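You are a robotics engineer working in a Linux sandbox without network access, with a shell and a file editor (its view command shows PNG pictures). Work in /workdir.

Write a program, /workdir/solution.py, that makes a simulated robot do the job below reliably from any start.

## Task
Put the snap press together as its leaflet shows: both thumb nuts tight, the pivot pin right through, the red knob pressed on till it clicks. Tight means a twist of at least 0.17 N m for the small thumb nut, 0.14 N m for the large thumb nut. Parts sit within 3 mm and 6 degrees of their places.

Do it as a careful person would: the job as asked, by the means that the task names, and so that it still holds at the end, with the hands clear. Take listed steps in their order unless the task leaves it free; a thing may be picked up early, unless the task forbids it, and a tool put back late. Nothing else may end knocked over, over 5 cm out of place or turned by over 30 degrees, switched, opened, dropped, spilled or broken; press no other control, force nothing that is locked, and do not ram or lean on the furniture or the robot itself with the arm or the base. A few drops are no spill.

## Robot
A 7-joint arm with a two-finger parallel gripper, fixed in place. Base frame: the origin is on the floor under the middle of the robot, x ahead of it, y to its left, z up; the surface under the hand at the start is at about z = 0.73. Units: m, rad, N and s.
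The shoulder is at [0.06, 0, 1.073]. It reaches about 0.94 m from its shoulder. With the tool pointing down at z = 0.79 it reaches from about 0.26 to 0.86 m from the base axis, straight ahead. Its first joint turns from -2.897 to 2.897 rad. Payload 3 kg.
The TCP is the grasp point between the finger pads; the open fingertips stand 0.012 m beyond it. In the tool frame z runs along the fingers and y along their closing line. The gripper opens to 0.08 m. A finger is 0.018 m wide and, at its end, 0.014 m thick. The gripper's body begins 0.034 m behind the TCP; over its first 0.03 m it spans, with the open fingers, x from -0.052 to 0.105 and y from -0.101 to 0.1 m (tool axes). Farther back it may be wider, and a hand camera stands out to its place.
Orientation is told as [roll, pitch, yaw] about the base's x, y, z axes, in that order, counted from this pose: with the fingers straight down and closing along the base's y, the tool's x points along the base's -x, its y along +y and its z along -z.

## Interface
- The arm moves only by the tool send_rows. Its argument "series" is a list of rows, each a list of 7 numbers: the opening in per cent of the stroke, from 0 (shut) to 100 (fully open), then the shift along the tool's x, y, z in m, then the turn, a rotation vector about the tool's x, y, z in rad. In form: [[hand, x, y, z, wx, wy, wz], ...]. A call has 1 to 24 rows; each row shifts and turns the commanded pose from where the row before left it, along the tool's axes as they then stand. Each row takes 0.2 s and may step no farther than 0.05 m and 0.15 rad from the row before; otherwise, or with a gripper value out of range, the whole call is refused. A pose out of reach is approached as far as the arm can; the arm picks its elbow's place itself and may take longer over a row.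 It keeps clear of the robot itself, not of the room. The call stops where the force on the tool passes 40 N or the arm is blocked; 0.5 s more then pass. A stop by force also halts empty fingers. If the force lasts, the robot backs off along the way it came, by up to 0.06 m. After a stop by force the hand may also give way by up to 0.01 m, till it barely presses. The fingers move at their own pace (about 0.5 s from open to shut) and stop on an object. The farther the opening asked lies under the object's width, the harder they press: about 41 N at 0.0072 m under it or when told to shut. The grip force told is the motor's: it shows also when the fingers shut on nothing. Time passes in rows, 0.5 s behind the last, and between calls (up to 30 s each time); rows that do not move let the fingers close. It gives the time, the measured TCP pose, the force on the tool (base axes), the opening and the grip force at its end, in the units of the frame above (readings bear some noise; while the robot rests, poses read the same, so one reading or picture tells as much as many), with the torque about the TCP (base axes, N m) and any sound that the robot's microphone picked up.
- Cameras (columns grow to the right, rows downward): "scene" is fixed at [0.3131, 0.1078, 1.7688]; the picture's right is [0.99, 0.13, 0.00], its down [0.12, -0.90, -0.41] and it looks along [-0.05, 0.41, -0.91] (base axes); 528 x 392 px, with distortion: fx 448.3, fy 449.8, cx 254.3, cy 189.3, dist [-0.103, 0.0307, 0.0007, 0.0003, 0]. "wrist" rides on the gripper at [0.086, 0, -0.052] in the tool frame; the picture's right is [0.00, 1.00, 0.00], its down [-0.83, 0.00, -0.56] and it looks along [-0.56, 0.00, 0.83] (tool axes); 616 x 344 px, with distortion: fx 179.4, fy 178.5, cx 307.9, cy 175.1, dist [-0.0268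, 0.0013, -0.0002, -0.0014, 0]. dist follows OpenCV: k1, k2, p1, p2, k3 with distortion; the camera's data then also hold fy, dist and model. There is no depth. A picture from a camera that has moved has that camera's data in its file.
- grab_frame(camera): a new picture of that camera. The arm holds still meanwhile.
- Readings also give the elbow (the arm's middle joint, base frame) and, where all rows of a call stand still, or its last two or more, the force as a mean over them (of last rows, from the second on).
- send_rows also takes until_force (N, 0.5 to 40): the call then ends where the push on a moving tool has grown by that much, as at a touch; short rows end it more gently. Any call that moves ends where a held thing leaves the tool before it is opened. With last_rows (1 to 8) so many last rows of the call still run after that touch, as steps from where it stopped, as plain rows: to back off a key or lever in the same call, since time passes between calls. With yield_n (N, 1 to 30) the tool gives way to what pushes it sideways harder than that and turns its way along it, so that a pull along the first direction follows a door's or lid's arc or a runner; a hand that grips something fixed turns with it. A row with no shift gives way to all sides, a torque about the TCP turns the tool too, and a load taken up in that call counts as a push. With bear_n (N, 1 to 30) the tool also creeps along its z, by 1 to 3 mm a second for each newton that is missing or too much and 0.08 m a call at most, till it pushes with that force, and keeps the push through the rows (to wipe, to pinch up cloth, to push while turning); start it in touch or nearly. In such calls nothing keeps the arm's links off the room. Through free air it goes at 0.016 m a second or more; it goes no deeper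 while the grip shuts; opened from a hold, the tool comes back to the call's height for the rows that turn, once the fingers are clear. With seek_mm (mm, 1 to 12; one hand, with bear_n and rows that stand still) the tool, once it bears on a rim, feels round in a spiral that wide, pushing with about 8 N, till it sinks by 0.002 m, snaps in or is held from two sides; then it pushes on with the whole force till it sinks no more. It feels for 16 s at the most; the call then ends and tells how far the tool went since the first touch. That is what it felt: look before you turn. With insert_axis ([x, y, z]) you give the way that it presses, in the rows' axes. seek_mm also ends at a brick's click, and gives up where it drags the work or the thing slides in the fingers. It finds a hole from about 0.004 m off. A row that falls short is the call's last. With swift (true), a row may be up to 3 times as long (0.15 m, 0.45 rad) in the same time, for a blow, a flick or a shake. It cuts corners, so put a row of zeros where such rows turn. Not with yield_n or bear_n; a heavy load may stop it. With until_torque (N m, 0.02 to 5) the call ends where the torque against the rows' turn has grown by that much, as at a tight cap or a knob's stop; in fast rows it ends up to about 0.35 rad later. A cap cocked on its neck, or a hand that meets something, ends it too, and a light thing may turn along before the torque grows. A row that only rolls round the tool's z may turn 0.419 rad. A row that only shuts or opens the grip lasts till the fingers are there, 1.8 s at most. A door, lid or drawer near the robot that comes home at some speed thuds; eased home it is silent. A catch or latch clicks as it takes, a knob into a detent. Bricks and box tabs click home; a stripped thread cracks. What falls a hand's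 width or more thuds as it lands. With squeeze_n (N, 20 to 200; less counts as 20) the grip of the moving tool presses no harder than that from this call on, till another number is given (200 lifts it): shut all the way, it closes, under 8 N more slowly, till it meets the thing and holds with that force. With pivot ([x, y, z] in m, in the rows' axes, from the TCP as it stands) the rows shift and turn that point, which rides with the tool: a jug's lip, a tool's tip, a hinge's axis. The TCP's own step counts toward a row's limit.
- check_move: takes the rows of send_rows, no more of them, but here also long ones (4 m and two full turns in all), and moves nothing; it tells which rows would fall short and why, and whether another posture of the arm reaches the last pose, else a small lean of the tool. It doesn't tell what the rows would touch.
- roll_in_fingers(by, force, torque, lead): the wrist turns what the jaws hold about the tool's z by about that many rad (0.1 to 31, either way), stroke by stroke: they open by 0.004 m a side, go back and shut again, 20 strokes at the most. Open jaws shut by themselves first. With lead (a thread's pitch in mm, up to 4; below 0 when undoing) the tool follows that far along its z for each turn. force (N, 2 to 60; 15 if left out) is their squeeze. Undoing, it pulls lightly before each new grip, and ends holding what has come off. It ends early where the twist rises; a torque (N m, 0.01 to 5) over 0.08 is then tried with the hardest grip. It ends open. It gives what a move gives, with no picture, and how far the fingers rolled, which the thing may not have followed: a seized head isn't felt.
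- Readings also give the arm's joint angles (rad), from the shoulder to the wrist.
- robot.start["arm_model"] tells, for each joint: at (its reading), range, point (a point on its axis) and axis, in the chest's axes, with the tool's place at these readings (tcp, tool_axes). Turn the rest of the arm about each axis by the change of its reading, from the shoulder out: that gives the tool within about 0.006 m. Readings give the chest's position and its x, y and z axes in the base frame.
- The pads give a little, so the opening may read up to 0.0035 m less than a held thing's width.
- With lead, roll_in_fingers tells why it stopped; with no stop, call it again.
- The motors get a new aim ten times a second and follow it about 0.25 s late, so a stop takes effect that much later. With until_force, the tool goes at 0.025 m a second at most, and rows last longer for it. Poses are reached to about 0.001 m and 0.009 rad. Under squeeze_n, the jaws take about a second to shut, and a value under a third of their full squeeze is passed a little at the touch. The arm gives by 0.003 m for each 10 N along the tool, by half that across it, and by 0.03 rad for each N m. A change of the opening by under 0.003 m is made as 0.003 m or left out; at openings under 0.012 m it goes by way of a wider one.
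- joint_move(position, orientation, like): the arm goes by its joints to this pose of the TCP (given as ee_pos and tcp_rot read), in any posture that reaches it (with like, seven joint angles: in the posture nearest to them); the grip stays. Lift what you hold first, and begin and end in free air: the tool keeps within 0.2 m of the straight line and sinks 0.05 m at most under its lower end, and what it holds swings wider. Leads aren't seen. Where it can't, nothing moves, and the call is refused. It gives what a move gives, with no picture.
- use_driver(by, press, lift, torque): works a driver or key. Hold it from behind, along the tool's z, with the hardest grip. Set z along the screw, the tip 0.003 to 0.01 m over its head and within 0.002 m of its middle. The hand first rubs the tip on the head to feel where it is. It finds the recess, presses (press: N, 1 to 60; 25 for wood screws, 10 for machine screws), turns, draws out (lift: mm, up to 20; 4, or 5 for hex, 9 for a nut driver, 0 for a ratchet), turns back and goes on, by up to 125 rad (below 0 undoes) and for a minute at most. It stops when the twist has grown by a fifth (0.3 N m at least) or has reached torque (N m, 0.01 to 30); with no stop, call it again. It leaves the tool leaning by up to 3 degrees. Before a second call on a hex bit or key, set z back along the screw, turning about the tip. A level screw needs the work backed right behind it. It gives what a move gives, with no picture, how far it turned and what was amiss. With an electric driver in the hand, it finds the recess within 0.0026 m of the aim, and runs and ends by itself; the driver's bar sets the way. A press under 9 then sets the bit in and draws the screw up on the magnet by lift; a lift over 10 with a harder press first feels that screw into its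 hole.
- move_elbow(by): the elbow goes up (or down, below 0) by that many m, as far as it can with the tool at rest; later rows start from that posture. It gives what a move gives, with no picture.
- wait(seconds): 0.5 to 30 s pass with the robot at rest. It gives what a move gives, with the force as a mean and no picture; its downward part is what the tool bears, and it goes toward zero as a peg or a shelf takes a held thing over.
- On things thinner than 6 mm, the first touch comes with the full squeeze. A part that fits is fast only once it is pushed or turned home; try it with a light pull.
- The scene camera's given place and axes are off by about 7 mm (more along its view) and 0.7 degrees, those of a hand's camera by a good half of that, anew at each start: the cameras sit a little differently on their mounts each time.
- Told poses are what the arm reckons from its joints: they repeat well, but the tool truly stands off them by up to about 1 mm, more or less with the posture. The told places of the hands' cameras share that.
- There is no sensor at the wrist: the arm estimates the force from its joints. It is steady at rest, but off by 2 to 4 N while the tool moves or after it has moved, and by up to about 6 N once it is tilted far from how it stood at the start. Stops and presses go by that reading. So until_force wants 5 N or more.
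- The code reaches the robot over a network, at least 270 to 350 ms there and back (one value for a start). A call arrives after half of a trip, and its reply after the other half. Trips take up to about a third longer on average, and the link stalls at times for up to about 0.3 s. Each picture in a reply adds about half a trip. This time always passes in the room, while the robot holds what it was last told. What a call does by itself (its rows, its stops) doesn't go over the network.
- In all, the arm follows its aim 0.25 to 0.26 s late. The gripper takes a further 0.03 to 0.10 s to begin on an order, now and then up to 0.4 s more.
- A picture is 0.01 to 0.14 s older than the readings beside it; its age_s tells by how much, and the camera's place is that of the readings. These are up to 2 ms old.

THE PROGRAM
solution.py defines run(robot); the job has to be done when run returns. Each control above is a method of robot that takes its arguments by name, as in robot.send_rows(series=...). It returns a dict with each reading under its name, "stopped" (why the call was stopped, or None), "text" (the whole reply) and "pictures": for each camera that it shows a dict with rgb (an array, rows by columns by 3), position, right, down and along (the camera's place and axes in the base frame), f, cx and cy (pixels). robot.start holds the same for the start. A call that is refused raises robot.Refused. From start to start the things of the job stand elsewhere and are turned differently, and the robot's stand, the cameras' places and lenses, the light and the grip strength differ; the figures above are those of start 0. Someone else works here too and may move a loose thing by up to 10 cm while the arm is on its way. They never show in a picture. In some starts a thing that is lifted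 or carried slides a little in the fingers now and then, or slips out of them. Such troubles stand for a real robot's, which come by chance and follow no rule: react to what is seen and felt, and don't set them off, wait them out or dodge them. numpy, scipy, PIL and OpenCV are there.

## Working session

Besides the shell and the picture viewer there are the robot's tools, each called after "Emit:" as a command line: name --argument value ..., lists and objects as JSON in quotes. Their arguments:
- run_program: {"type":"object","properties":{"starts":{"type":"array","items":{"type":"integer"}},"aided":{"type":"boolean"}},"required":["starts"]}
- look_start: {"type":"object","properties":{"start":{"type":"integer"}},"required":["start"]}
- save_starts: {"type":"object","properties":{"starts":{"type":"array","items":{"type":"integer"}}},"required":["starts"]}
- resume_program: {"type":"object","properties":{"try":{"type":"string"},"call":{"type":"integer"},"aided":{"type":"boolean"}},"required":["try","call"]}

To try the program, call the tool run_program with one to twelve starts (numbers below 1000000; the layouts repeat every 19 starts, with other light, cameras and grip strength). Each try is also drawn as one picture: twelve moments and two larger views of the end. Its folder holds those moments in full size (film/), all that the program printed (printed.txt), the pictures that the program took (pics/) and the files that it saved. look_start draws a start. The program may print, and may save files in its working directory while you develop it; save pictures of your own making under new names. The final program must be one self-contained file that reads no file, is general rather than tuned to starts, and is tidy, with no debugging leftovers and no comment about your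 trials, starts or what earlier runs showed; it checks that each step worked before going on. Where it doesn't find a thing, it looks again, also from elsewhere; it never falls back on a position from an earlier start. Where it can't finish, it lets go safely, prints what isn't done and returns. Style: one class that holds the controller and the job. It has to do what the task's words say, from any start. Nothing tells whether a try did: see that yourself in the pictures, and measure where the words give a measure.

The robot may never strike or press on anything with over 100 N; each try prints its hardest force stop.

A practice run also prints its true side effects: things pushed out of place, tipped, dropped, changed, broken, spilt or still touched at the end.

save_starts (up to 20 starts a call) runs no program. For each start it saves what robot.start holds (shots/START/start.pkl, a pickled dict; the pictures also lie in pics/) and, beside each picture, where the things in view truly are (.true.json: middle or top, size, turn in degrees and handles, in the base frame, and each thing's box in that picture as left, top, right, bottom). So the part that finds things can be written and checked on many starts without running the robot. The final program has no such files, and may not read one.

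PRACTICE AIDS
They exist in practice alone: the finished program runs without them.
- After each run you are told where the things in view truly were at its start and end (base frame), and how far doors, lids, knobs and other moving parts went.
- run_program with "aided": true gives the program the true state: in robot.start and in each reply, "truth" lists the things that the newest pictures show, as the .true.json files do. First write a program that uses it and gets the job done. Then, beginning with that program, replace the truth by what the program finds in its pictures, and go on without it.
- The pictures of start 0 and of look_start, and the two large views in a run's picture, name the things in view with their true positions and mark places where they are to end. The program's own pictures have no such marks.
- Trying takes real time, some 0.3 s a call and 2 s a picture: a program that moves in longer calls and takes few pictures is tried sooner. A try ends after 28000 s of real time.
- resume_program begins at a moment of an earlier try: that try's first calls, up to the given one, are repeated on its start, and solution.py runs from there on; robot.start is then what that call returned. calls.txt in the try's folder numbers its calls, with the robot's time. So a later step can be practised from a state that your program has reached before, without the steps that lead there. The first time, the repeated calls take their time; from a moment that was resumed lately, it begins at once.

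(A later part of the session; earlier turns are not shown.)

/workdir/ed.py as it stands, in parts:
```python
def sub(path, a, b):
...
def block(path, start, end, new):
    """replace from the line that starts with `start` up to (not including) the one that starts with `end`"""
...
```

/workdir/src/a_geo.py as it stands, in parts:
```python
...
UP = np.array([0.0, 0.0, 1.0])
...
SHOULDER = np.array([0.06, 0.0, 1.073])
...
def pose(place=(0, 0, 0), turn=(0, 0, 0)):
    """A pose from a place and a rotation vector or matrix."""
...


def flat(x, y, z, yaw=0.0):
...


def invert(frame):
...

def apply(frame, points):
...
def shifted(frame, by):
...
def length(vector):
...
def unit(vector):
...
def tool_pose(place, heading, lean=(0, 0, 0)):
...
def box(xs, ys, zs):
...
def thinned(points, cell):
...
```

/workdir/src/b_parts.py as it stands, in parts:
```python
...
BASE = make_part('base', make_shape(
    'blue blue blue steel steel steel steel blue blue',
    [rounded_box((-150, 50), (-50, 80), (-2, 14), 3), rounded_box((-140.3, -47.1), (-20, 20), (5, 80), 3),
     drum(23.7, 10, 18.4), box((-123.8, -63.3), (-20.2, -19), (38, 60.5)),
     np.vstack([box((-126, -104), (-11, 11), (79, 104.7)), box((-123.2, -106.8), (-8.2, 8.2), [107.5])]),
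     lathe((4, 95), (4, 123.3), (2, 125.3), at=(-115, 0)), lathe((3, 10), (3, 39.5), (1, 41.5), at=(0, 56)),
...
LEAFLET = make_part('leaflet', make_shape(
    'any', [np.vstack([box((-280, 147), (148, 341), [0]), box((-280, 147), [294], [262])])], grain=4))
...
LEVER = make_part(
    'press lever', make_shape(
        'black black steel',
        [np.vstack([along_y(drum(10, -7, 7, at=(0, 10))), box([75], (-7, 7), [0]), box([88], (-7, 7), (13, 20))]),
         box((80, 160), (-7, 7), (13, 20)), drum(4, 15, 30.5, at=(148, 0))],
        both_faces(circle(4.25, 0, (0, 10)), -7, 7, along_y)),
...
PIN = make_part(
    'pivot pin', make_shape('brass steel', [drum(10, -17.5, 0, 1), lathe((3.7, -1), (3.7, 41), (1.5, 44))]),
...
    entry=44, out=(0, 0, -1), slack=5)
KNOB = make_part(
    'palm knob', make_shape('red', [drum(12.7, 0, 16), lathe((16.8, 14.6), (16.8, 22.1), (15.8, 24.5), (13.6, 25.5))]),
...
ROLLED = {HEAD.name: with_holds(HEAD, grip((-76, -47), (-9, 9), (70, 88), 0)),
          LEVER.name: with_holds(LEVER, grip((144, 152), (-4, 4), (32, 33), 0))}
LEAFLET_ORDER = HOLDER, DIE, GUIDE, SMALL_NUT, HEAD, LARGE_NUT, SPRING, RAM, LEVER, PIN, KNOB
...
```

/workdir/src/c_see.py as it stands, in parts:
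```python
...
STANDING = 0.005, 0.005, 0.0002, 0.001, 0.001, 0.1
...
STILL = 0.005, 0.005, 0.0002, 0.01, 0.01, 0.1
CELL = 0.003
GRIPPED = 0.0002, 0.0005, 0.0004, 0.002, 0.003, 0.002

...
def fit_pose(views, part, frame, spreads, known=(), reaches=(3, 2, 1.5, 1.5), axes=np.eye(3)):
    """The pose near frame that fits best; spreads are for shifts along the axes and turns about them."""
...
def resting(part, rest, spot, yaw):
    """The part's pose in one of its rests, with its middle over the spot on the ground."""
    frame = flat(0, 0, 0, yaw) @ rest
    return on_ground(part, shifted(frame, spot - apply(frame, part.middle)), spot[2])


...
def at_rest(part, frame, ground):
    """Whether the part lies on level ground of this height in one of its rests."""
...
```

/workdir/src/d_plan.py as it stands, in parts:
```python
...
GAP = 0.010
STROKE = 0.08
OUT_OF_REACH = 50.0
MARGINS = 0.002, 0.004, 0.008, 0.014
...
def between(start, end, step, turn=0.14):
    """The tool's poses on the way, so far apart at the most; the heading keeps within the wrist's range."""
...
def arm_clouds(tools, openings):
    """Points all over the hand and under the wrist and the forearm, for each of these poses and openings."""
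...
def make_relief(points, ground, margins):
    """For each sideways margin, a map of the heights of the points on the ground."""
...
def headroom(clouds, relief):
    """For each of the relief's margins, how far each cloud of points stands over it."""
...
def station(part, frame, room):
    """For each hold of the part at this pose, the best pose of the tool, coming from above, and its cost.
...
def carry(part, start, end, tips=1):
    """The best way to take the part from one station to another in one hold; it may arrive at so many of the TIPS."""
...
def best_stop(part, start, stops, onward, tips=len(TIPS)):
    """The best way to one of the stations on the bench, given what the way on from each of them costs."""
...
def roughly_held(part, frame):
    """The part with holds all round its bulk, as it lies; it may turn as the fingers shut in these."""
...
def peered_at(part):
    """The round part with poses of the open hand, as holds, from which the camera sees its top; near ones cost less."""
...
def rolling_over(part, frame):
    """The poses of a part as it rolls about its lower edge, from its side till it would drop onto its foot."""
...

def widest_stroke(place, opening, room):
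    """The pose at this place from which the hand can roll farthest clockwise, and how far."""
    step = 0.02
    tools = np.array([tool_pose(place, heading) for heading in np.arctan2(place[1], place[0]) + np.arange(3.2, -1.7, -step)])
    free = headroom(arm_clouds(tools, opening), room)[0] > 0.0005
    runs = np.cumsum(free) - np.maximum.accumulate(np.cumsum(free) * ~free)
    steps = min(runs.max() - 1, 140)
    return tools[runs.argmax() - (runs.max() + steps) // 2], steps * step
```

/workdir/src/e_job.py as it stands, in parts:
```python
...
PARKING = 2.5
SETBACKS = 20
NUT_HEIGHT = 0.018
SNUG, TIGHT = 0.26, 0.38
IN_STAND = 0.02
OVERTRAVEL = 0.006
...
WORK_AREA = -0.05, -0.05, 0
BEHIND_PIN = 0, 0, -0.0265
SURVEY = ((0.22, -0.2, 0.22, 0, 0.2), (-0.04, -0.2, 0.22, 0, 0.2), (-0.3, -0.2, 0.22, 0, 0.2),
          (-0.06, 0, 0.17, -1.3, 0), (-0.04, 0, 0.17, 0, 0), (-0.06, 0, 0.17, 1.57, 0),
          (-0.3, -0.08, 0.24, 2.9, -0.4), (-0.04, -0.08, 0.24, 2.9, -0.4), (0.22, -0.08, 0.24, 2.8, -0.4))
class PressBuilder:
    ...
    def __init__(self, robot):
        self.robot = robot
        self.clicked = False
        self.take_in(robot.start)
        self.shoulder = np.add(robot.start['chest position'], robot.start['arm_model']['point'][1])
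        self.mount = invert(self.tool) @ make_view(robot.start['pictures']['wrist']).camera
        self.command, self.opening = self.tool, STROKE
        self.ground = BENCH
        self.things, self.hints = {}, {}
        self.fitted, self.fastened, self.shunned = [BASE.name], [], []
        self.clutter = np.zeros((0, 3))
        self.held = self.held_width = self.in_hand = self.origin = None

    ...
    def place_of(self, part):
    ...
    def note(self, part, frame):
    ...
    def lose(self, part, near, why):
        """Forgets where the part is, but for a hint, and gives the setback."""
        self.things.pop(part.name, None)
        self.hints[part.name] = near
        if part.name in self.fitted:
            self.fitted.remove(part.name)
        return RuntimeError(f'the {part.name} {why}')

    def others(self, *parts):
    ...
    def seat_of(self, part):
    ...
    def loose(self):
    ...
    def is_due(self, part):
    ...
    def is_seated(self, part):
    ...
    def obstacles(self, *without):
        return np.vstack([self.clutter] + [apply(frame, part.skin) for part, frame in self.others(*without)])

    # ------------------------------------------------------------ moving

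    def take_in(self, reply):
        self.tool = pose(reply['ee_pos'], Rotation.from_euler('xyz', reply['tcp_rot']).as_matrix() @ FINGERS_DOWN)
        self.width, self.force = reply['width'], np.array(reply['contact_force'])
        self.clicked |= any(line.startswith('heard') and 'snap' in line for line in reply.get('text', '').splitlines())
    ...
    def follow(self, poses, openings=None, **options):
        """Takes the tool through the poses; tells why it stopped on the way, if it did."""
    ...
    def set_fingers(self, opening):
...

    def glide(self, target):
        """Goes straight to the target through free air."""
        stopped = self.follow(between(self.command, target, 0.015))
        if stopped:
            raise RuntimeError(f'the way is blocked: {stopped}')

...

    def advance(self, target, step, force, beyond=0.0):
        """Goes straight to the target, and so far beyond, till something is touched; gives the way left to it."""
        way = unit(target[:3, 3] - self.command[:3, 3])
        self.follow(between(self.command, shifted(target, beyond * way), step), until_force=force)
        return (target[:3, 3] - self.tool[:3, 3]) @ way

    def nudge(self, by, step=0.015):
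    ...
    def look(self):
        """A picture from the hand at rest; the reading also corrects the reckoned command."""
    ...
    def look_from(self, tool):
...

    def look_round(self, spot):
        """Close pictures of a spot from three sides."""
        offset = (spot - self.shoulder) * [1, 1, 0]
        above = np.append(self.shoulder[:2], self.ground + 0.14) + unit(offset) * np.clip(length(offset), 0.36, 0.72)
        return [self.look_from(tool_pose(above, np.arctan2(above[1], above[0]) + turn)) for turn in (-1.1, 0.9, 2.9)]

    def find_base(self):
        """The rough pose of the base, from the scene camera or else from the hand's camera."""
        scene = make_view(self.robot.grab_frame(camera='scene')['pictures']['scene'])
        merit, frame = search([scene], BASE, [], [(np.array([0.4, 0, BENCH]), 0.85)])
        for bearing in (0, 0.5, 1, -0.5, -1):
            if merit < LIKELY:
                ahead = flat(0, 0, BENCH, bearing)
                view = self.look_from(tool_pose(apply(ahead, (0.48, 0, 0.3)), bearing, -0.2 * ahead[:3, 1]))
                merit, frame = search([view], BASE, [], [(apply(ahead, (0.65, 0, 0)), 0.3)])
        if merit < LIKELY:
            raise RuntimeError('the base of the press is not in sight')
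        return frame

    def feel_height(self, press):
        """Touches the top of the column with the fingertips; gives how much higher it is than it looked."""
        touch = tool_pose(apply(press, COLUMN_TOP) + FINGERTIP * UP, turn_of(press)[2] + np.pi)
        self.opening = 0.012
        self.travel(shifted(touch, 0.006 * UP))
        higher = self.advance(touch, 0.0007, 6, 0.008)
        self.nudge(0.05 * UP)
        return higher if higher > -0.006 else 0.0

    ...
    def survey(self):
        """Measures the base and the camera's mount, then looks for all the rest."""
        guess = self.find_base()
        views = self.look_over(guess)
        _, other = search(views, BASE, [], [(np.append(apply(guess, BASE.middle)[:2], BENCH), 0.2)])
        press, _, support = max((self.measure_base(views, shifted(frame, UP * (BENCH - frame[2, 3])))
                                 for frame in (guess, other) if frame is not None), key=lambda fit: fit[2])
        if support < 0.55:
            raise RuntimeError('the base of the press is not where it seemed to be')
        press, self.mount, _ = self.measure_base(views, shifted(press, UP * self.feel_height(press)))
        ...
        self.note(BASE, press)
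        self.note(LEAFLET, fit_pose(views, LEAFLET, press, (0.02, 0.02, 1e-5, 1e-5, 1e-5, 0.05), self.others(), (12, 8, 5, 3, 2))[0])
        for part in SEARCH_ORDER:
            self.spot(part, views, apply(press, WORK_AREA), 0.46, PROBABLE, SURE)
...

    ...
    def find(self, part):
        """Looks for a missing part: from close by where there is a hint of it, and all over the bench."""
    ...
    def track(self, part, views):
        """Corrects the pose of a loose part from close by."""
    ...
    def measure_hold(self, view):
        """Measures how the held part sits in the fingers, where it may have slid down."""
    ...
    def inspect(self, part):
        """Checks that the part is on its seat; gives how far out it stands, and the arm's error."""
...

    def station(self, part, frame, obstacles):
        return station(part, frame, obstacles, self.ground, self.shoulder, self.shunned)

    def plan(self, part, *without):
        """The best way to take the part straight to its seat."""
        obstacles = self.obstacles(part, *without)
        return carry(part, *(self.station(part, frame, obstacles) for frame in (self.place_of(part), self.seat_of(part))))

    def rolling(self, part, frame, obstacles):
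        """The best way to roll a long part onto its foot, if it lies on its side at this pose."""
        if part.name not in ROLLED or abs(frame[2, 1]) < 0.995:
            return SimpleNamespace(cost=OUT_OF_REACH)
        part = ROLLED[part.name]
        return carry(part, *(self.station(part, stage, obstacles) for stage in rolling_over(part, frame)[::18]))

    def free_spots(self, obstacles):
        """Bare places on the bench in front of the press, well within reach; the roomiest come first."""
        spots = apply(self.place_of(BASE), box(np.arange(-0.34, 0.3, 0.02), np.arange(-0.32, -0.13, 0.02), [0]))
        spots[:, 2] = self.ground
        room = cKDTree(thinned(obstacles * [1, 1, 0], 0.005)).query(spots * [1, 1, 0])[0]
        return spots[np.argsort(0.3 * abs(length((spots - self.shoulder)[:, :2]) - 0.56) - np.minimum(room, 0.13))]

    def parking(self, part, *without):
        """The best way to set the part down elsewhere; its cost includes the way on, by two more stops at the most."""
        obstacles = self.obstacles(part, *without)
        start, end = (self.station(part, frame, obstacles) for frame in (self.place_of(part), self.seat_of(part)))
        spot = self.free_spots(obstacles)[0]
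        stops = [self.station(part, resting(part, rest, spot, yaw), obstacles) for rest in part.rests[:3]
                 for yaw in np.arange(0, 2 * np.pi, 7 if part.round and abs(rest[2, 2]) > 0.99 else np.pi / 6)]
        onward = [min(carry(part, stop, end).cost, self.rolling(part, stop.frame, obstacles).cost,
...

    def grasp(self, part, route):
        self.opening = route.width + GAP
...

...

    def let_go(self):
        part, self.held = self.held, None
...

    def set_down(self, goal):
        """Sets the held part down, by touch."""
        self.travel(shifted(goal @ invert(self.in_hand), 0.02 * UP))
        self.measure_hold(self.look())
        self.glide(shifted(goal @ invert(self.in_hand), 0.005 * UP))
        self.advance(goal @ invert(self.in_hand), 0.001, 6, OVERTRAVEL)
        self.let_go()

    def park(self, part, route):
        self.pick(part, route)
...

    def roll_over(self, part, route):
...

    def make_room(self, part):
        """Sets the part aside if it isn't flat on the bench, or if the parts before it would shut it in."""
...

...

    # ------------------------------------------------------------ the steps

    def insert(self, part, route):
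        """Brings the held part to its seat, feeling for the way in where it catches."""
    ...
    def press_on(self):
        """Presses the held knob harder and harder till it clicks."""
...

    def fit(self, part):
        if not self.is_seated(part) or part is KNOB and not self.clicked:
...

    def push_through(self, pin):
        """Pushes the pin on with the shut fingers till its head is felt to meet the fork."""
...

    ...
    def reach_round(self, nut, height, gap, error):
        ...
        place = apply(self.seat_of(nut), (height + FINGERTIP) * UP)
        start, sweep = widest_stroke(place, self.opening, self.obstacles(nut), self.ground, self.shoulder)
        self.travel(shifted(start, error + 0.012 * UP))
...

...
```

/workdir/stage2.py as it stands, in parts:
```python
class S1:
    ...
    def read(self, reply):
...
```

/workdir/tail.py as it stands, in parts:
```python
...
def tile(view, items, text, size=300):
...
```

```bash
cd /workdir && cat > /tmp/e.py <<'EOF'
exec(open('/workdir/ed.py').read())
E='e_job.py'
sub(E,"STROKE = 0.08\n","")
sub(E,"BEHIND_PIN = 0, 0, -0.0265\n","BEHIND_PIN = 0, 0, -0.0265\nWALLS = np.array([(1, 0, 0, 0.56), (0, -1, 0, 0.37)])\n")
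sub(E,"        self.shoulder = np.add(robot.start['chest position'], robot.start['arm_model']['point'][1])\n","")
sub(E,"        self.fitted, self.fastened, self.shunned = [BASE.name], [], []\n","        self.fitted, self.fastened, self.strayed, self.shunned = [BASE.name], [], [], []\n")
sub(E,"        self.hints[part.name] = near\n        if part","        self.hints[part.name] = near\n        self.strayed.append(part.name)\n        if part")
sub(E,"""for part, frame in self.others(*without)])

""","""for part, frame in self.others(*without)])

    def room(self, obstacles):
        relief = make_relief(obstacles, self.ground, MARGINS)
        return SimpleNamespace(walls=(WALLS @ invert(self.place_of(BASE))).T, shunned=self.shunned, **vars(relief))

""")
block(E,"    def glide(self","    def advance(self",'''    def sail(self, poses):
        """Takes the tool through poses in free air; if it meets something, it backs off the way it came."""
        way = [self.command] + poses
        stopped = self.follow(poses)
        if stopped:
            self.shunned.append(poses[-1])
            reached = np.argmin([length((tool - self.tool)[:3].ravel() * np.tile([1, 1, 1, 5], 3)) for tool in way])
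            self.follow(between(self.command, way[max(reached - 3, 0)], 0.015))
            raise RuntimeError(f'the way is blocked: {stopped}')

    def glide(self, target):
        self.sail(between(self.command, target, 0.015))

    def safe_heights(self, poses):
        """For each of these poses, the height of the tool at which the arm and its load clear all that is near."""
        poses = np.array(poses)
        clouds = arm_clouds(poses, max(self.width, self.opening))
        if self.held:
            load = apply(self.in_hand, thinned(self.held.skin, 0.006))
            clouds = np.hstack([clouds, [apply(tool, load) for tool in poses]])
        relief = make_relief(np.vstack([self.obstacles(), self.ground * UP]), self.ground + 0.015, (0.006, 0.018))
        return poses[:, 2, 3] - headroom(clouds, relief)[1] + 0.02

    def travel(self, target):
        """Goes to the target in one low arch over all that stands on the way."""
        way = [self.command] + between(self.command, target, 0.02)
        heights = np.maximum(self.safe_heights(way), [tool[2, 3] for tool in way])
        heights = np.minimum(np.maximum.accumulate(heights), np.maximum.accumulate(heights[::-1])[::-1])
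        heights = (heights - 0.025 * abs(np.subtract.outer(*[range(len(way))] * 2))).max(1)
        arch = [shifted(tool, UP * (height - tool[2, 3])) for tool, height in zip(way, heights)]
        self.sail(between(self.command, arch[0], 0.025) + arch + arch[-1:] + between(arch[-1], target, 0.025))

''')
block(E,"    def look_round(self","    def find_base",'''    def look_round(self, spot):
        """Close pictures of a spot from three sides, from within reach and clear of the walls."""
        for wall in WALLS @ invert(self.place_of(BASE)):
            spot = spot + wall[:3] * max(0.18 - wall[:3] @ spot - wall[3], 0)
        offset = (spot - SHOULDER) * [1, 1, 0]
        above = np.append(SHOULDER[:2], self.ground + 0.14) + unit(offset) * np.clip(length(offset), 0.36, 0.72)
        return [self.look_from(tool_pose(above, np.arctan2(above[1], above[0]) + turn)) for turn in (-1.1, 0.9, 2.9)]

''')
sub(E,"""        self.travel(shifted(touch, 0.006 * UP))
        higher = self.advance(touch, 0.0007, 6, 0.008)
        self.nudge(0.05 * UP)
""","""        self.travel(shifted(touch, 0.07 * UP))
        self.advance(shifted(touch, 0.006 * UP), 0.005, 7)
        higher = self.advance(touch, 0.0007, 6, 0.008)
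        self.nudge(0.07 * UP)
""")
sub(E,"return higher if higher > -0.006 else 0.0","return higher if abs(higher) < 0.006 else 0.0")
sub(E,"""        self.note(LEAFLET, fit_pose(views, LEAFLET, press, (0.02, 0.02, 1e-5, 1e-5, 1e-5, 0.05), self.others(), (12, 8, 5, 3, 2))[0])
""","""        self.note(LEAFLET, max((fit_pose(views, LEAFLET, press @ flat(along, 0, 0), UNSURE, self.others(), (12, 8, 5, 3, 2))
                                for along in np.arange(-0.06, 0.17, 0.03)), key=itemgetter(1))[0])
""")
sub('c_see.py',"CELL = 0.003\n","UNSURE = 0.02, 0.02, 1e-5, 1e-5, 1e-5, 0.05\nCELL = 0.003\n")
block(E,"    def station(self","    def grasp(self",'''    def plan(self, part, *without):
        """The best way to take the part straight to its seat."""
        room = self.room(self.obstacles(part, *without))
        return carry(part, station(part, self.place_of(part), room), station(part, self.seat_of(part), room))

    def free_spot(self, obstacles):
        """The roomiest bare place on the bench in front of the press, well within reach."""
        spots = apply(self.place_of(BASE), box(np.arange(-0.24, 0.3, 0.02), np.arange(-0.32, -0.13, 0.02), [0]))
        spots[:, 2] = self.ground
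        space = cKDTree(thinned(obstacles * [1, 1, 0], 0.005)).query(spots * [1, 1, 0])[0]
        return spots[np.argmin(0.3 * abs(length((spots - SHOULDER)[:, :2]) - 0.56) - np.minimum(space, 0.13))]

    def parking(self, part, *without):
        """The best way to set the part down elsewhere; its cost includes the way on, by two more stops at the most."""
        obstacles = self.obstacles(part, *without)
        room, spot = self.room(obstacles), self.free_spot(obstacles)
        stops = [station(part, resting(part, rest, spot, yaw), room) for rest in part.rests[:3]
                 for yaw in (YAWS[:1] if part.round and abs(rest[2, 2]) > 0.99 else YAWS)]
        end = station(part, self.seat_of(part), room)
        onward = [min(carry(part, stop, end).cost, rolling(part, stop.frame, room).cost,
                      36 - 4 * stop.frame[2, :3] @ end.frame[2, :3]) for stop in stops]
        for _ in range(2):
            onward = [min(cost, PARKING + best_stop(part, stop, stops, onward).cost) for stop, cost in zip(stops, onward)]
        return best_stop(part, station(part, self.place_of(part), room), stops, onward)

''')
sub(E,"SETBACKS = 20\n","SETBACKS = 20\nYAWS = np.radians(np.arange(0, 360, 30))\n")
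sub('d_plan.py',"def widest_stroke",'''def rolling(part, frame, room):
    """The best way to roll a long part onto its foot, if it lies on its side at this pose."""
    if part.name not in ROLLED or abs(frame[2, 1]) < 0.995:
        return SimpleNamespace(cost=OUT_OF_REACH)
    part = ROLLED[part.name]
    return carry(part, *(station(part, stage, room) for stage in rolling_over(part, frame)[::18]))


def widest_stroke''')
block(E,"    def grasp(self","    def let_go",'''    def grasp(self, part, route, leeway=0.004):
        self.opening = route.width + GAP
        self.travel(shifted(self.place_of(part) @ route.hold, 0.04 * UP))
        views = [self.look()]
        grasp = self.track(part, views) @ route.hold
        self.glide(shifted(grasp, 0.025 * UP))
        if self.advance(grasp, 0.004, 7) > 0.0035:
            raise self.lose(part, grasp[:3, 3], 'has something in the way of the fingers')
        views.append(self.look())
        grasp = self.track(part, views) @ route.hold
        if length(grasp[:3, 3] - self.tool[:3, 3]) > 0.001:
            self.advance(grasp, 0.002, 7)
        off_centre = (invert(self.tool) @ grasp)[:3, 3] * [1, 0, 1]
        self.set_fingers(0)
        if abs(self.width - route.width) > leeway:
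            raise self.lose(part, grasp[:3, 3], 'is not gripped as meant')
        self.held, self.held_width, self.in_hand = part, self.width, pose(off_centre) @ invert(route.hold)
        self.origin = self.things.pop(part.name)[1]

    def pick(self, part, route, leeway=0.004):
        self.grasp(part, route, leeway)
        self.nudge(0.03 * UP)

''')
block(E,"    def set_down(self","    def park(self",'''    def set_down(self, goal):
        """Sets the held part down, by touch."""
        self.travel(shifted(goal @ invert(self.in_hand), 0.03 * UP))
        self.measure_hold(self.look())
        if self.advance(shifted(goal @ invert(self.in_hand), 0.006 * UP), 0.004, 7) < 0.002:
            self.advance(goal @ invert(self.in_hand), 0.001, 6, OVERTRAVEL)
        self.let_go()

''')
block(E,"    def make_room(self","    # ------------------------------------------------------------ the steps",'''    def fetch(self, part):
        """Takes a part that no proper hold can get at into the open, where it has to be looked at anew."""
        frame, obstacles = self.place_of(part), self.obstacles(part)
        rough, room, spot = roughly_held(part, frame), self.room(obstacles), self.free_spot(obstacles)
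        stops = [station(rough, resting(part, frame, spot, yaw), room) for yaw in YAWS]
        route = best_stop(rough, station(rough, frame, room), stops, np.zeros(len(stops)), 1)
        if route.cost >= OUT_OF_REACH:
            raise self.lose(part, apply(frame, part.middle), 'lies where the hand cannot get at it')
        self.pick(part, route, route.width - 0.003)
        self.set_down(route.goal)
        self.lose(part, spot, 'has been fetched')
        self.find(part)

    def make_room(self, part):
        """Sets the part aside if it isn't flat on the bench, or if the parts before it would shut it in."""
        frame, obstacles = self.place_of(part), self.obstacles(part)
        before = [apply(self.seat_of(other), other.skin) for other in LEAFLET_ORDER[:LEAFLET_ORDER.index(part)]]
        now, later = ((part.costs + station(part, frame, self.room(np.vstack([obstacles, *more]))).costs).min()
                      for more in ([], before))
        settled = at_rest(part, frame, self.ground) or part is PIN and at_rest(part, frame, self.ground + IN_STAND)
        if later > now + PARKING or not (settled or self.is_due(part)):
            route = self.parking(part)
            if route.cost < OUT_OF_REACH:
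                self.park(part, route)

    def prepare(self, part):
        """The way to the seat, after changing whatever hinders it much: a neighbour's place, or the part's own lie."""
        for _ in range(6):
            route, frame = self.plan(part), self.place_of(part)
            if route.cost < PARKING + 1:
                return route
            roll = rolling(part, frame, self.room(self.obstacles(part)))
            if roll.cost < min(route.cost, 10):
                self.roll_over(part, roll)
                continue
            ends = np.array([frame[:3, 3], self.seat_of(part)[:3, 3]])
            near = [other for other in self.loose() if other is not part
                    and length(ends - self.place_of(other)[:3, 3]).min() < 0.13 + other.radius]
            options = [(self.parking(part).cost, part)]
            options += [(min(self.plan(part, other).cost, self.parking(part, other).cost + PARKING) + 0.5, other) for other in near]
            cost, other = min(options, key=first)
            if route.cost < min(cost + PARKING, OUT_OF_REACH):
                return route
            aside = self.parking(other)
            if max(cost, aside.cost) < OUT_OF_REACH:
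                self.park(other, aside)
            else:
                self.fetch(part)
        raise RuntimeError(f'there is no way to bring the {part.name} to its seat')

''')
block(E,"    def fit(self","    def push_through",'''    def check_ends(self, part):
        """Looks closely at a seated part whose ends are easily mistaken, and sees that its top is up."""
        frame, peered = self.place_of(part), peered_at(part)
        poses = station(peered, frame, self.room(self.obstacles(part)))
        self.opening = STROKE
        self.travel(poses.tools[np.argmin(poses.costs + peered.costs)])
        view = self.look()
        frame, _ = fit_pose([view], part, frame, STANDING, self.others(part))
        if not top_is_up(view, part, frame):
            self.note(part, frame @ flat(0, 0, part.skin[:, 2].max()) @ pose(turn=(np.pi, 0, 0)))
            raise RuntimeError(f'the {part.name} is upside down')

    def fit(self, part):
        if not self.is_seated(part) or part is KNOB and not self.clicked:
            route = self.prepare(part)
            self.pick(part, route)
            self.clicked = False
            self.insert(part, route)
            if part is LEVER:
                self.follow([shifted(self.tool, 0.0005 * self.seat_of(part)[:3, 0])])
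                self.advance(shifted(self.command, -part.hover * UP), 0.001, 5, 0.001)
            if part is KNOB:
                self.press_on()
            self.let_go()
            if self.inspect(part)[0] > part.slack + 0.002:
                raise self.lose(part, self.seat_of(part)[:3, 3], 'stands out of its seat')
        if part.mark and part.name in self.strayed:
            self.check_ends(part)
        self.fitted.append(part.name)

''')
sub(E,"widest_stroke(place, self.opening, self.obstacles(nut), self.ground, self.shoulder)","widest_stroke(place, self.opening, self.room(self.obstacles(nut)))")
sub('c_see.py',"    frame = flat(0, 0, 0, yaw) @ rest\n","    frame = flat(0, 0, 0, yaw) @ rest\n")
EOF
python3 /tmp/e.py; grep -n "shoulder" src/*.py
```

```text
(no output)
```

```bash
cd /workdir && ls && wc -l src/*.py && cat src/a_geo.py src/b_parts.py
```

```text
__pycache__
b.pkl
b2.pkl
bases.pkl
d2.py
d3.py
d4.py
d5.py
d6.py
d7.py
d8.py
dev.py
dims.py
dr.py
ed.py
eng.py
ex.py
faces.pkl
fit0.pkl
fit13.pkl
fit17.pkl
fit3.pkl
fit4.pkl
fit9.pkl
geo.py
lg.py
mk.py
mont.py
near9.pkl
o1.txt
o2.txt
pics
rect.py
runs
shots
show.py
sm.py
solution.py
src
src_1050
src_old
stage1.py
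stage2.py
start0
t1.py
t10.py
t11.py
t12.py
t13.py
t14.py
t15.py
t16.py
t17.py
t18.py
t19.py
t2.py
t20.py
t21.py
t3.py
t4.py
t5.py
t6.py
t7.py
t8.py
t9.py
tail.py
tl.py
top.py
tq.py
tri.py
v
x1.py
x2.py
x3.py
x4.py
x5.py
  164 src/a_geo.py
  139 src/b_parts.py
  401 src/c_see.py
  196 src/d_plan.py
  633 src/e_job.py
 1533 total
"""Puts the snap press together as its leaflet shows.

Lengths are in m, except in the drawings of the parts, which are in mm. A pose is a 4 x 4 matrix.
The press frame has its origin on the bench under the ring seat, x along the lever, y toward the
hem guide and z up.
"""
from itertools import islice, product
from operator import itemgetter
from types import SimpleNamespace

import cv2
import numpy as np
from scipy.ndimage import gaussian_filter, map_coordinates, maximum_filter
from scipy.spatial import ConvexHull, cKDTree
from scipy.spatial.transform import Rotation

MM = 1e-3
UP = np.array([0.0, 0.0, 1.0])
FINGERS_DOWN = np.diag([-1.0, 1.0, -1.0])
SHOULDER = np.array([0.06, 0.0, 1.073])


# ---------------------------------------------------------------- poses

def pose(place=(0, 0, 0), turn=(0, 0, 0)):
    """A pose from a place and a rotation vector or matrix."""
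    out = np.eye(4)
    out[:3, :3] = turn if np.ndim(turn) == 2 else Rotation.from_rotvec(turn).as_matrix()
    out[:3, 3] = place
    return out


def flat(x, y, z, yaw=0.0):
    return pose((x, y, z), (0, 0, yaw))


def invert(frame):
    return pose(-frame[:3, :3].T @ frame[:3, 3], frame[:3, :3].T)


def apply(frame, points):
    return np.asarray(points) @ frame[:3, :3].T + frame[:3, 3]


def shifted(frame, by):
    return pose(frame[:3, 3] + by, frame[:3, :3])


def turn_of(frame):
    return Rotation.from_matrix(frame[:3, :3]).as_rotvec()


def length(vector):
    return np.linalg.norm(vector, axis=-1)


def dot(a, b):
    return (a * b).sum(-1)


def unit(vector):
    return vector / (length(vector)[..., None] + 1e-12)


def wrapped(angle):
    return (angle + np.pi) % (2 * np.pi) - np.pi


def tool_pose(place, heading, lean=(0, 0, 0)):
    return pose(place, lean) @ flat(0, 0, 0, heading) @ pose(turn=FINGERS_DOWN)


# ---------------------------------------------------------------- shapes, drawn in mm

def box(xs, ys, zs):
    return np.array([(x, y, z) for x in xs for y in ys for z in zs], float)


def rounded_box(xs, ys, zs, radius):
    corners = box(xs, ys, zs)
    outward = np.sign(corners - corners.mean(0))
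    bulges = unit(box((0, 1), (0, 1), (0, 1))[1:])
    return np.vstack([corners + outward * radius * (bulge - 1) for bulge in bulges])


def circle(radius, z, at=(0, 0), corners=24):
    angles = np.arange(corners) * 2 * np.pi / corners
    return np.c_[at[0] + radius * np.cos(angles), at[1] + radius * np.sin(angles), np.full(corners, z)]


def lathe(*profile, at=(0, 0)):
    """A round solid from (radius, z) pairs."""
    return np.vstack([circle(radius, z, at) for radius, z in profile])


def rectangle(xs, ys, z):
    return box(xs, ys, [z])[[0, 1, 3, 2]]


def along_y(points):
    return points[:, [0, 2, 1]]


def thinned(points, cell):
    return points[np.unique((points / cell).round() @ [1, 1e4, 1e8], return_index=True)[1]]


def make_shape(coats, solids, rims=(), grain=2.0):
    """Convex solids with their colours, and the rims (loop, normal) of holes and marks on their faces.

    The shape holds the solids' planes and corners, a skin of points, and samples of all edges:
    point, tangent, the normals of the two faces, whether it is sharp, its solid and its length.
    """
    planes, corners, edges, skin = [], [], [], []
    for owner, points in enumerate(solids):
        hull = ConvexHull(points)
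        normals = hull.equations[:, :3]
        planes.append(np.unique(hull.equations.round(5), axis=0) * [1, 1, 1, MM])
        corners.append(points[hull.vertices] * MM)
        for i, triangle in enumerate(hull.simplices):
            a, b, c = points[triangle]
            steps = 1 + int(length(points[triangle] - [b, c, a]).max() / grain)
            u, v = np.array(np.tril_indices(steps + 1))[..., None] / steps
            skin.append(a + u * (b - a) + v * (c - b))
            for opposite, j in enumerate(hull.neighbors[i]):
                bend = normals[i] @ normals[j]
                if j > i and bend < 0.99999:
                    edges.append((*points[np.delete(triangle, opposite)], normals[i], normals[j], bend < 0.6, owner))
    for loop, normal in rims:
        edges += [(a, b, normal, normal, True, -1) for a, b in zip(loop, np.roll(loop, 1, 0))]
    samples = []
    for a, b, left, right, sharp, owner in edges:
        count = max(1, round(length(b - a) / 2))
        samples += [[*(a + share * (b - a)) * MM, *unit(b - a), *left, *right, sharp, owner, length(b - a) * MM / count]
                    for share in (np.arange(count) + 0.5) / count]
    samples = np.array(samples)
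    for owner, faces in enumerate(planes):
        outside = (samples[:, :3] @ faces[:, :3].T + faces[:, 3]).max(1) > 1e-4
        samples = samples[outside | np.isin(samples[:, 13], (owner, -1))]
    every = np.vstack(corners)
    return SimpleNamespace(
        coats=np.resize(coats.split(), len(solids)), planes=planes, corners=corners, edges=samples,
        skin=thinned(np.vstack(skin), grain) * MM, middle=(every.min(0) + every.max(0)) / 2,
        radius=length(np.ptp(every, axis=0)) / 2)


def outside_by(shape, points):
    """For each solid of the shape, about how far the points (shape's frame) lie outside it."""
    return np.array([(points @ faces[:, :3].T + faces[:, 3]).max(-1) for faces in shape.planes])


def hidden(shape, frame, eye, points):
    """Which of the points the shape hides from the eye."""
    eye, points = apply(invert(frame), eye), apply(invert(frame), points)
    out = np.zeros(len(points), bool)
    for faces, corners in zip(shape.planes, shape.corners):
        middle = corners.mean(0)
        near = length(np.cross(unit(points - eye), middle - eye)) < length(corners - middle).max()
        start = faces[:, :3] @ eye + faces[:, 3] + 1e-4
        end = points[near] @ faces[:, :3].T + faces[:, 3] + 1e-4
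        cut = start / np.where(start == end, 1e-12, start - end)
        enters, leaves = np.where(start > end, cut, 0).max(1), np.where(start < end, cut, 1).min(1)
        out[near] |= np.maximum(enters, 0) < np.minimum(leaves, 1)
    return out


def drum(radius, low, high, bevel=0.0, at=(0, 0)):
    return lathe((radius - bevel, low), (radius, low + bevel), (radius, high - bevel), (radius - bevel, high), at=at)


def both_faces(loop, low, high, turn=lambda points: points):
    """The rims of a hole that goes through from one height to another."""
    return [(turn(loop + [0, 0, z]), turn(UP[None] * side)[0]) for z, side in ((low, -1), (high, 1))]


# ---------------------------------------------------------------- the hand, the press and its parts

def grip(xs, ys, zs, axis=1, cost=0.0):
    """The holds on a block that the pads close on along an axis: (tool's pose, width, cost) each."""
    block, holds = box(xs, ys, zs) * MM, []
    middle = block.mean(0)
    for side, pitch in product((1, -1), np.radians(np.arange(0, 360, 5))):
        closing = side * np.eye(3)[axis]
        fingers = Rotation.from_rotvec(closing * pitch).apply(np.eye(3)[axis - 1])
        front = ((block - middle) @ fingers).min()
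        holds += [(pose(middle + fingers * (front + depth * MM - FINGERTIP), np.c_[np.cross(closing, fingers), closing, fingers]),
                   np.ptp(block[:, axis]), cost + shallow)
                  for depth, shallow in GRIP_DEPTHS if depth < 9.5 - front / MM]
    return holds


def round_grip(radius, low, high, cost=0.0):
    holds = grip((0, 0), (-radius, radius), (low, high), 1, cost)
    return holds[:len(holds) // 2]


def with_holds(part, holds):
    """The part with these holds; "tipped" lists for each of the TIPS the holds that are pitched by that much more."""
    tools, widths, costs = map(np.array, zip(*holds))
    keys = [((tools @ pose(turn=(0, tip, 0)))[:, :3] * [1, 1, 1, 20]).reshape(len(tools), -1) for tip in TIPS]
    tipped = cKDTree(keys[0]).query(keys)[1]
    return SimpleNamespace(**{**vars(part), 'holds': tools, 'widths': widths, 'costs': costs, 'tipped': tipped})


def make_part(name, shape, downs=((0, 0, -1),), round=False, holds=(), on=None, seat=(0, 0, 0), turn=(0, 0, 0),
              entry=0, out=(0, 0, 1), slack=2, hover=0, pitch=0, play=(0.0007, 0.0007, 0.0003, 0.002, 0.002, 0.008)):
    """A shape with the directions, in its own frame, on which it can rest; a round one is so about z.

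    It belongs at the seat in the frame of the part that it goes on. It may first touch at the entry,
    so far out along its own direction "out", and a light push brings it within the slack of its seat,
    while it hovers so much over that. A nut has a pitch. The play tells how it may shift and turn there.
    """
    rests = [pose(turn=Rotation.align_vectors([-UP], [down])[0].as_matrix()) for down in downs]
    part = SimpleNamespace(
        name=name, rests=rests, round=round, on=on, seat=pose(np.array(seat) * MM, turn), play=play, out=np.array(out),
        entry=entry * MM, slack=slack * MM, hover=hover * MM, pitch=pitch * MM, **vars(shape))
    return with_holds(part, holds) if holds else part


FINGERTIP = 0.012
TIPS = np.radians([0, 5, -5, 10, -10, 15, -15])
GRIP_DEPTHS = (4, 1.6), (6, 0.7), (9, 0.25), (12, 0.05), (15, 0.0)
FINGER = make_shape('any', [box((-9, 9), (0, 15), (-6, 12)),
                            np.vstack([box((-9, 9), (7, 15), [-5]), box((-11, 11), (10, 27), (-25, -40))])])
PALM = make_shape('any', [np.vstack([box((-24, 24), (-102, 102), [-33]), box((-34, 34), (-102, 102), (-46, -104))])], grain=4)
WRIST = make_shape('any', [np.vstack([lathe((12, -30), (23, -45), (23, -75), at=(86, 0)), box([30], (-22, 22), (-60, -104))]),
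                           lathe((45, -54), (54, -56), (54, -104), (48, -170)), drum(68, -290, -165)], grain=6)

ROUND_RESTS = (0, 0, -1), (1, 0, 0), (0, 0, 1)
THREADED = 0.0002, 0.0002, 0.003, 0.002, 0.002, 0.002
FLAT_RESTS = (0, 0, -1), (0, 1, 0), (0, -1, 0)
BASE = make_part('base', make_shape(
    'blue blue blue steel steel steel steel blue blue',
    [rounded_box((-150, 50), (-50, 80), (-2, 14), 3), rounded_box((-140.3, -47.1), (-20, 20), (5, 80), 3),
     drum(23.7, 10, 18.4), box((-123.8, -63.3), (-20.2, -19), (38, 60.5)),
     np.vstack([box((-126, -104), (-11, 11), (79, 104.7)), box((-123.2, -106.8), (-8.2, 8.2), [107.5])]),
     lathe((4, 95), (4, 123.3), (2, 125.3), at=(-115, 0)), lathe((3, 10), (3, 39.5), (1, 41.5), at=(0, 56)),
     box((-19.8, -16), (38, 75), (10, 17)), box((16, 19.8), (38, 75), (10, 17))],
    [(circle(19.1, 18.4), UP)], grain=2.5))
LEAFLET = make_part('leaflet', make_shape(
    'any', [np.vstack([box((-280, 147), (148, 341), [0]), box((-280, 147), [294], [262])])], grain=4))
STAND = make_part('pin stand', make_shape(
    'any', [box((-73, 19), (-17, 43), (0, 10)), drum(13.5, 0, 46, at=(-50, 13)), box((-14, 14), (-17, 0), (0, 19)),
            box((-12, 12), (7, 12), (0, 32)), box((-12, 12), (28, 34), (0, 32))]))

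HOLDER = make_part(
    'die holder', make_shape('black', [drum(18, 0, 18)], [(circle(7.4, 18), UP)]),
    ROUND_RESTS, True, round_grip(18, 0, 18), BASE, (0, 0, 14), entry=5)
DIE = make_part(
    'lower die', make_shape('brass', [drum(7, 0, 22, 1)]),
    ROUND_RESTS, True, round_grip(7, 8, 21) + round_grip(7, 1, 14, 0.5), HOLDER, (0, 0, 8.4), entry=10, slack=3)
GUIDE = make_part(
    'hem guide', make_shape('orange', [box((-26, 26), (-25.7, -18.3), (0, 25.7)), box((-15, 15), (-20, 16), (0, 12))],
                            both_faces(circle(3.5, 0), 0, 12)),
    [(0, 0, -1), (0, -1, 0), (0, 0.371, 0.929), (0.952, 0.305, 0), (-0.952, 0.305, 0)], False,
    grip((-15, 15), (-6, 10), (0, 12), 0) + grip((-26, 26), (-25.7, -18.3), (8, 25.7), 0, 0.9)
    + grip((-8, 8), (-25.7, -18.3), (12, 25.7), 1, 0.7) + grip((-15, 15), (0, 16), (0, 12), 2), BASE, (0, 56, 14), entry=28)
SMALL_NUT = make_part(
    'small thumb nut', make_shape('brass', [drum(12.4, 4, 18), drum(7, 0, 5)], both_faces(circle(3.2, 0), 0, 18)),
    ROUND_RESTS, True, round_grip(12.4, 4, 18), BASE, (0, 56, 26), entry=16, slack=9.5, pitch=1.0,
    play=THREADED)
HEAD = make_part(
    'press head', make_shape(
        'blue', [box((-140, 18.5), (-18, 18), (0, 28)), box((-76, -47), (-18, -7.6), (20, 88)),
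                 box((-76, -47), (7.6, 18), (20, 88)), box((-76, -70.5), (-18, 18), (20, 82)),
                 box((-76, -55.7), (-18, 18), (20, 66))],
        both_faces(circle(6.25, 0), 0, 28) + both_faces(rectangle((-126.2, -103.8), (-11.2, 11.2), 0), 0, 28)
        + both_faces(circle(4.3, 0, (-60, 77)), -18, 18, along_y)),
    FLAT_RESTS, False, grip((-70, -52), (-18, 18), (70, 88)) + grip((-76, -47), (-9, 9), (70, 88), 0, 0.6)
    + grip((-76, -47), (-18, 18), (40, 42), 0, 1.0),
    BASE, (0, 0, 80), entry=46, slack=4, play=(0.0002, 0.0005, 0.0001, 0.001, 0.001, 0.008))
LARGE_NUT = make_part(
    'large thumb nut', make_shape('green', [drum(16.8, 4, 18), drum(10, 0, 5)], both_faces(circle(4, 0), 0, 18)),
    ROUND_RESTS, True, round_grip(16.8, 4, 18), HEAD, (-115, 0, 28), entry=18, slack=10.5, pitch=1.5,
    play=THREADED)
SPRING = make_part(
    'return spring', make_shape('steel', [drum(9.3, 0, 25.8, 0.6)], both_faces(circle(7.4, 0), 0, 25.8)),
    ROUND_RESTS[:2], True, round_grip(9.3, 6, 25.8), HEAD, (0, 0, 28), entry=4, slack=12)
RAM = make_part(
    'press ram', make_shape('steel mirror', [drum(11, 72, 84), lathe((5, 0), (6, 1), (6, 74))]),
    [(0, 0, -1), (0.9975, 0, -0.07), (0, 0, 1)], True,
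    round_grip(11, 72, 84) + round_grip(6, 44, 60, 0.5) + round_grip(6, 26, 42, 1.0), HEAD, (0, 0, -18), entry=72, slack=4)
LEVER = make_part(
    'press lever', make_shape(
        'black black steel',
        [np.vstack([along_y(drum(10, -7, 7, at=(0, 10))), box([75], (-7, 7), [0]), box([88], (-7, 7), (13, 20))]),
         box((80, 160), (-7, 7), (13, 20)), drum(4, 15, 30.5, at=(148, 0))],
        both_faces(circle(4.25, 0, (0, 10)), -7, 7, along_y)),
    FLAT_RESTS, False, grip((50, 66), (-7, 7), (0, 20)) + grip((28, 44), (-7, 7), (0, 20), 1, 0.6)
    + grip((82, 98), (-7, 7), (13, 20), 1, 0.8) + grip((50, 66), (-7, 7), (0, 20), 2), HEAD, (-60, 0, 67), (0, 0.03, 0),
    entry=23, out=(1, 0, 0), slack=4, hover=4, play=(0.0007, 0.0015, 0.0015, 0.02, 0.02, 0.015))
PIN = make_part(
    'pivot pin', make_shape('brass steel', [drum(10, -17.5, 0, 1), lathe((3.7, -1), (3.7, 41), (1.5, 44))]),
    [(1, 0, 0), (0, 0, -1)], True, round_grip(10, -17.5, -7.5) + round_grip(3.7, 6, 20, 1.0), HEAD, (-60, -18, 77), (-np.pi / 2, 0, 0),
    entry=44, out=(0, 0, -1), slack=5)
KNOB = make_part(
    'palm knob', make_shape('red', [drum(12.7, 0, 16), lathe((16.8, 14.6), (16.8, 22.1), (15.8, 24.5), (13.6, 25.5))]),
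    [*ROUND_RESTS, (0.963, 0, -0.27)], True, round_grip(16.8, 14.6, 22.1), LEVER, (148, 0, 20), entry=10.5, slack=6)

ROLLED = {HEAD.name: with_holds(HEAD, grip((-76, -47), (-9, 9), (70, 88), 0)),
          LEVER.name: with_holds(LEVER, grip((144, 152), (-4, 4), (32, 33), 0))}
LEAFLET_ORDER = HOLDER, DIE, GUIDE, SMALL_NUT, HEAD, LARGE_NUT, SPRING, RAM, LEVER, PIN, KNOB
SEARCH_ORDER = HEAD, GUIDE, LARGE_NUT, KNOB, LEVER, HOLDER, PIN, SMALL_NUT, DIE, RAM, SPRING
```

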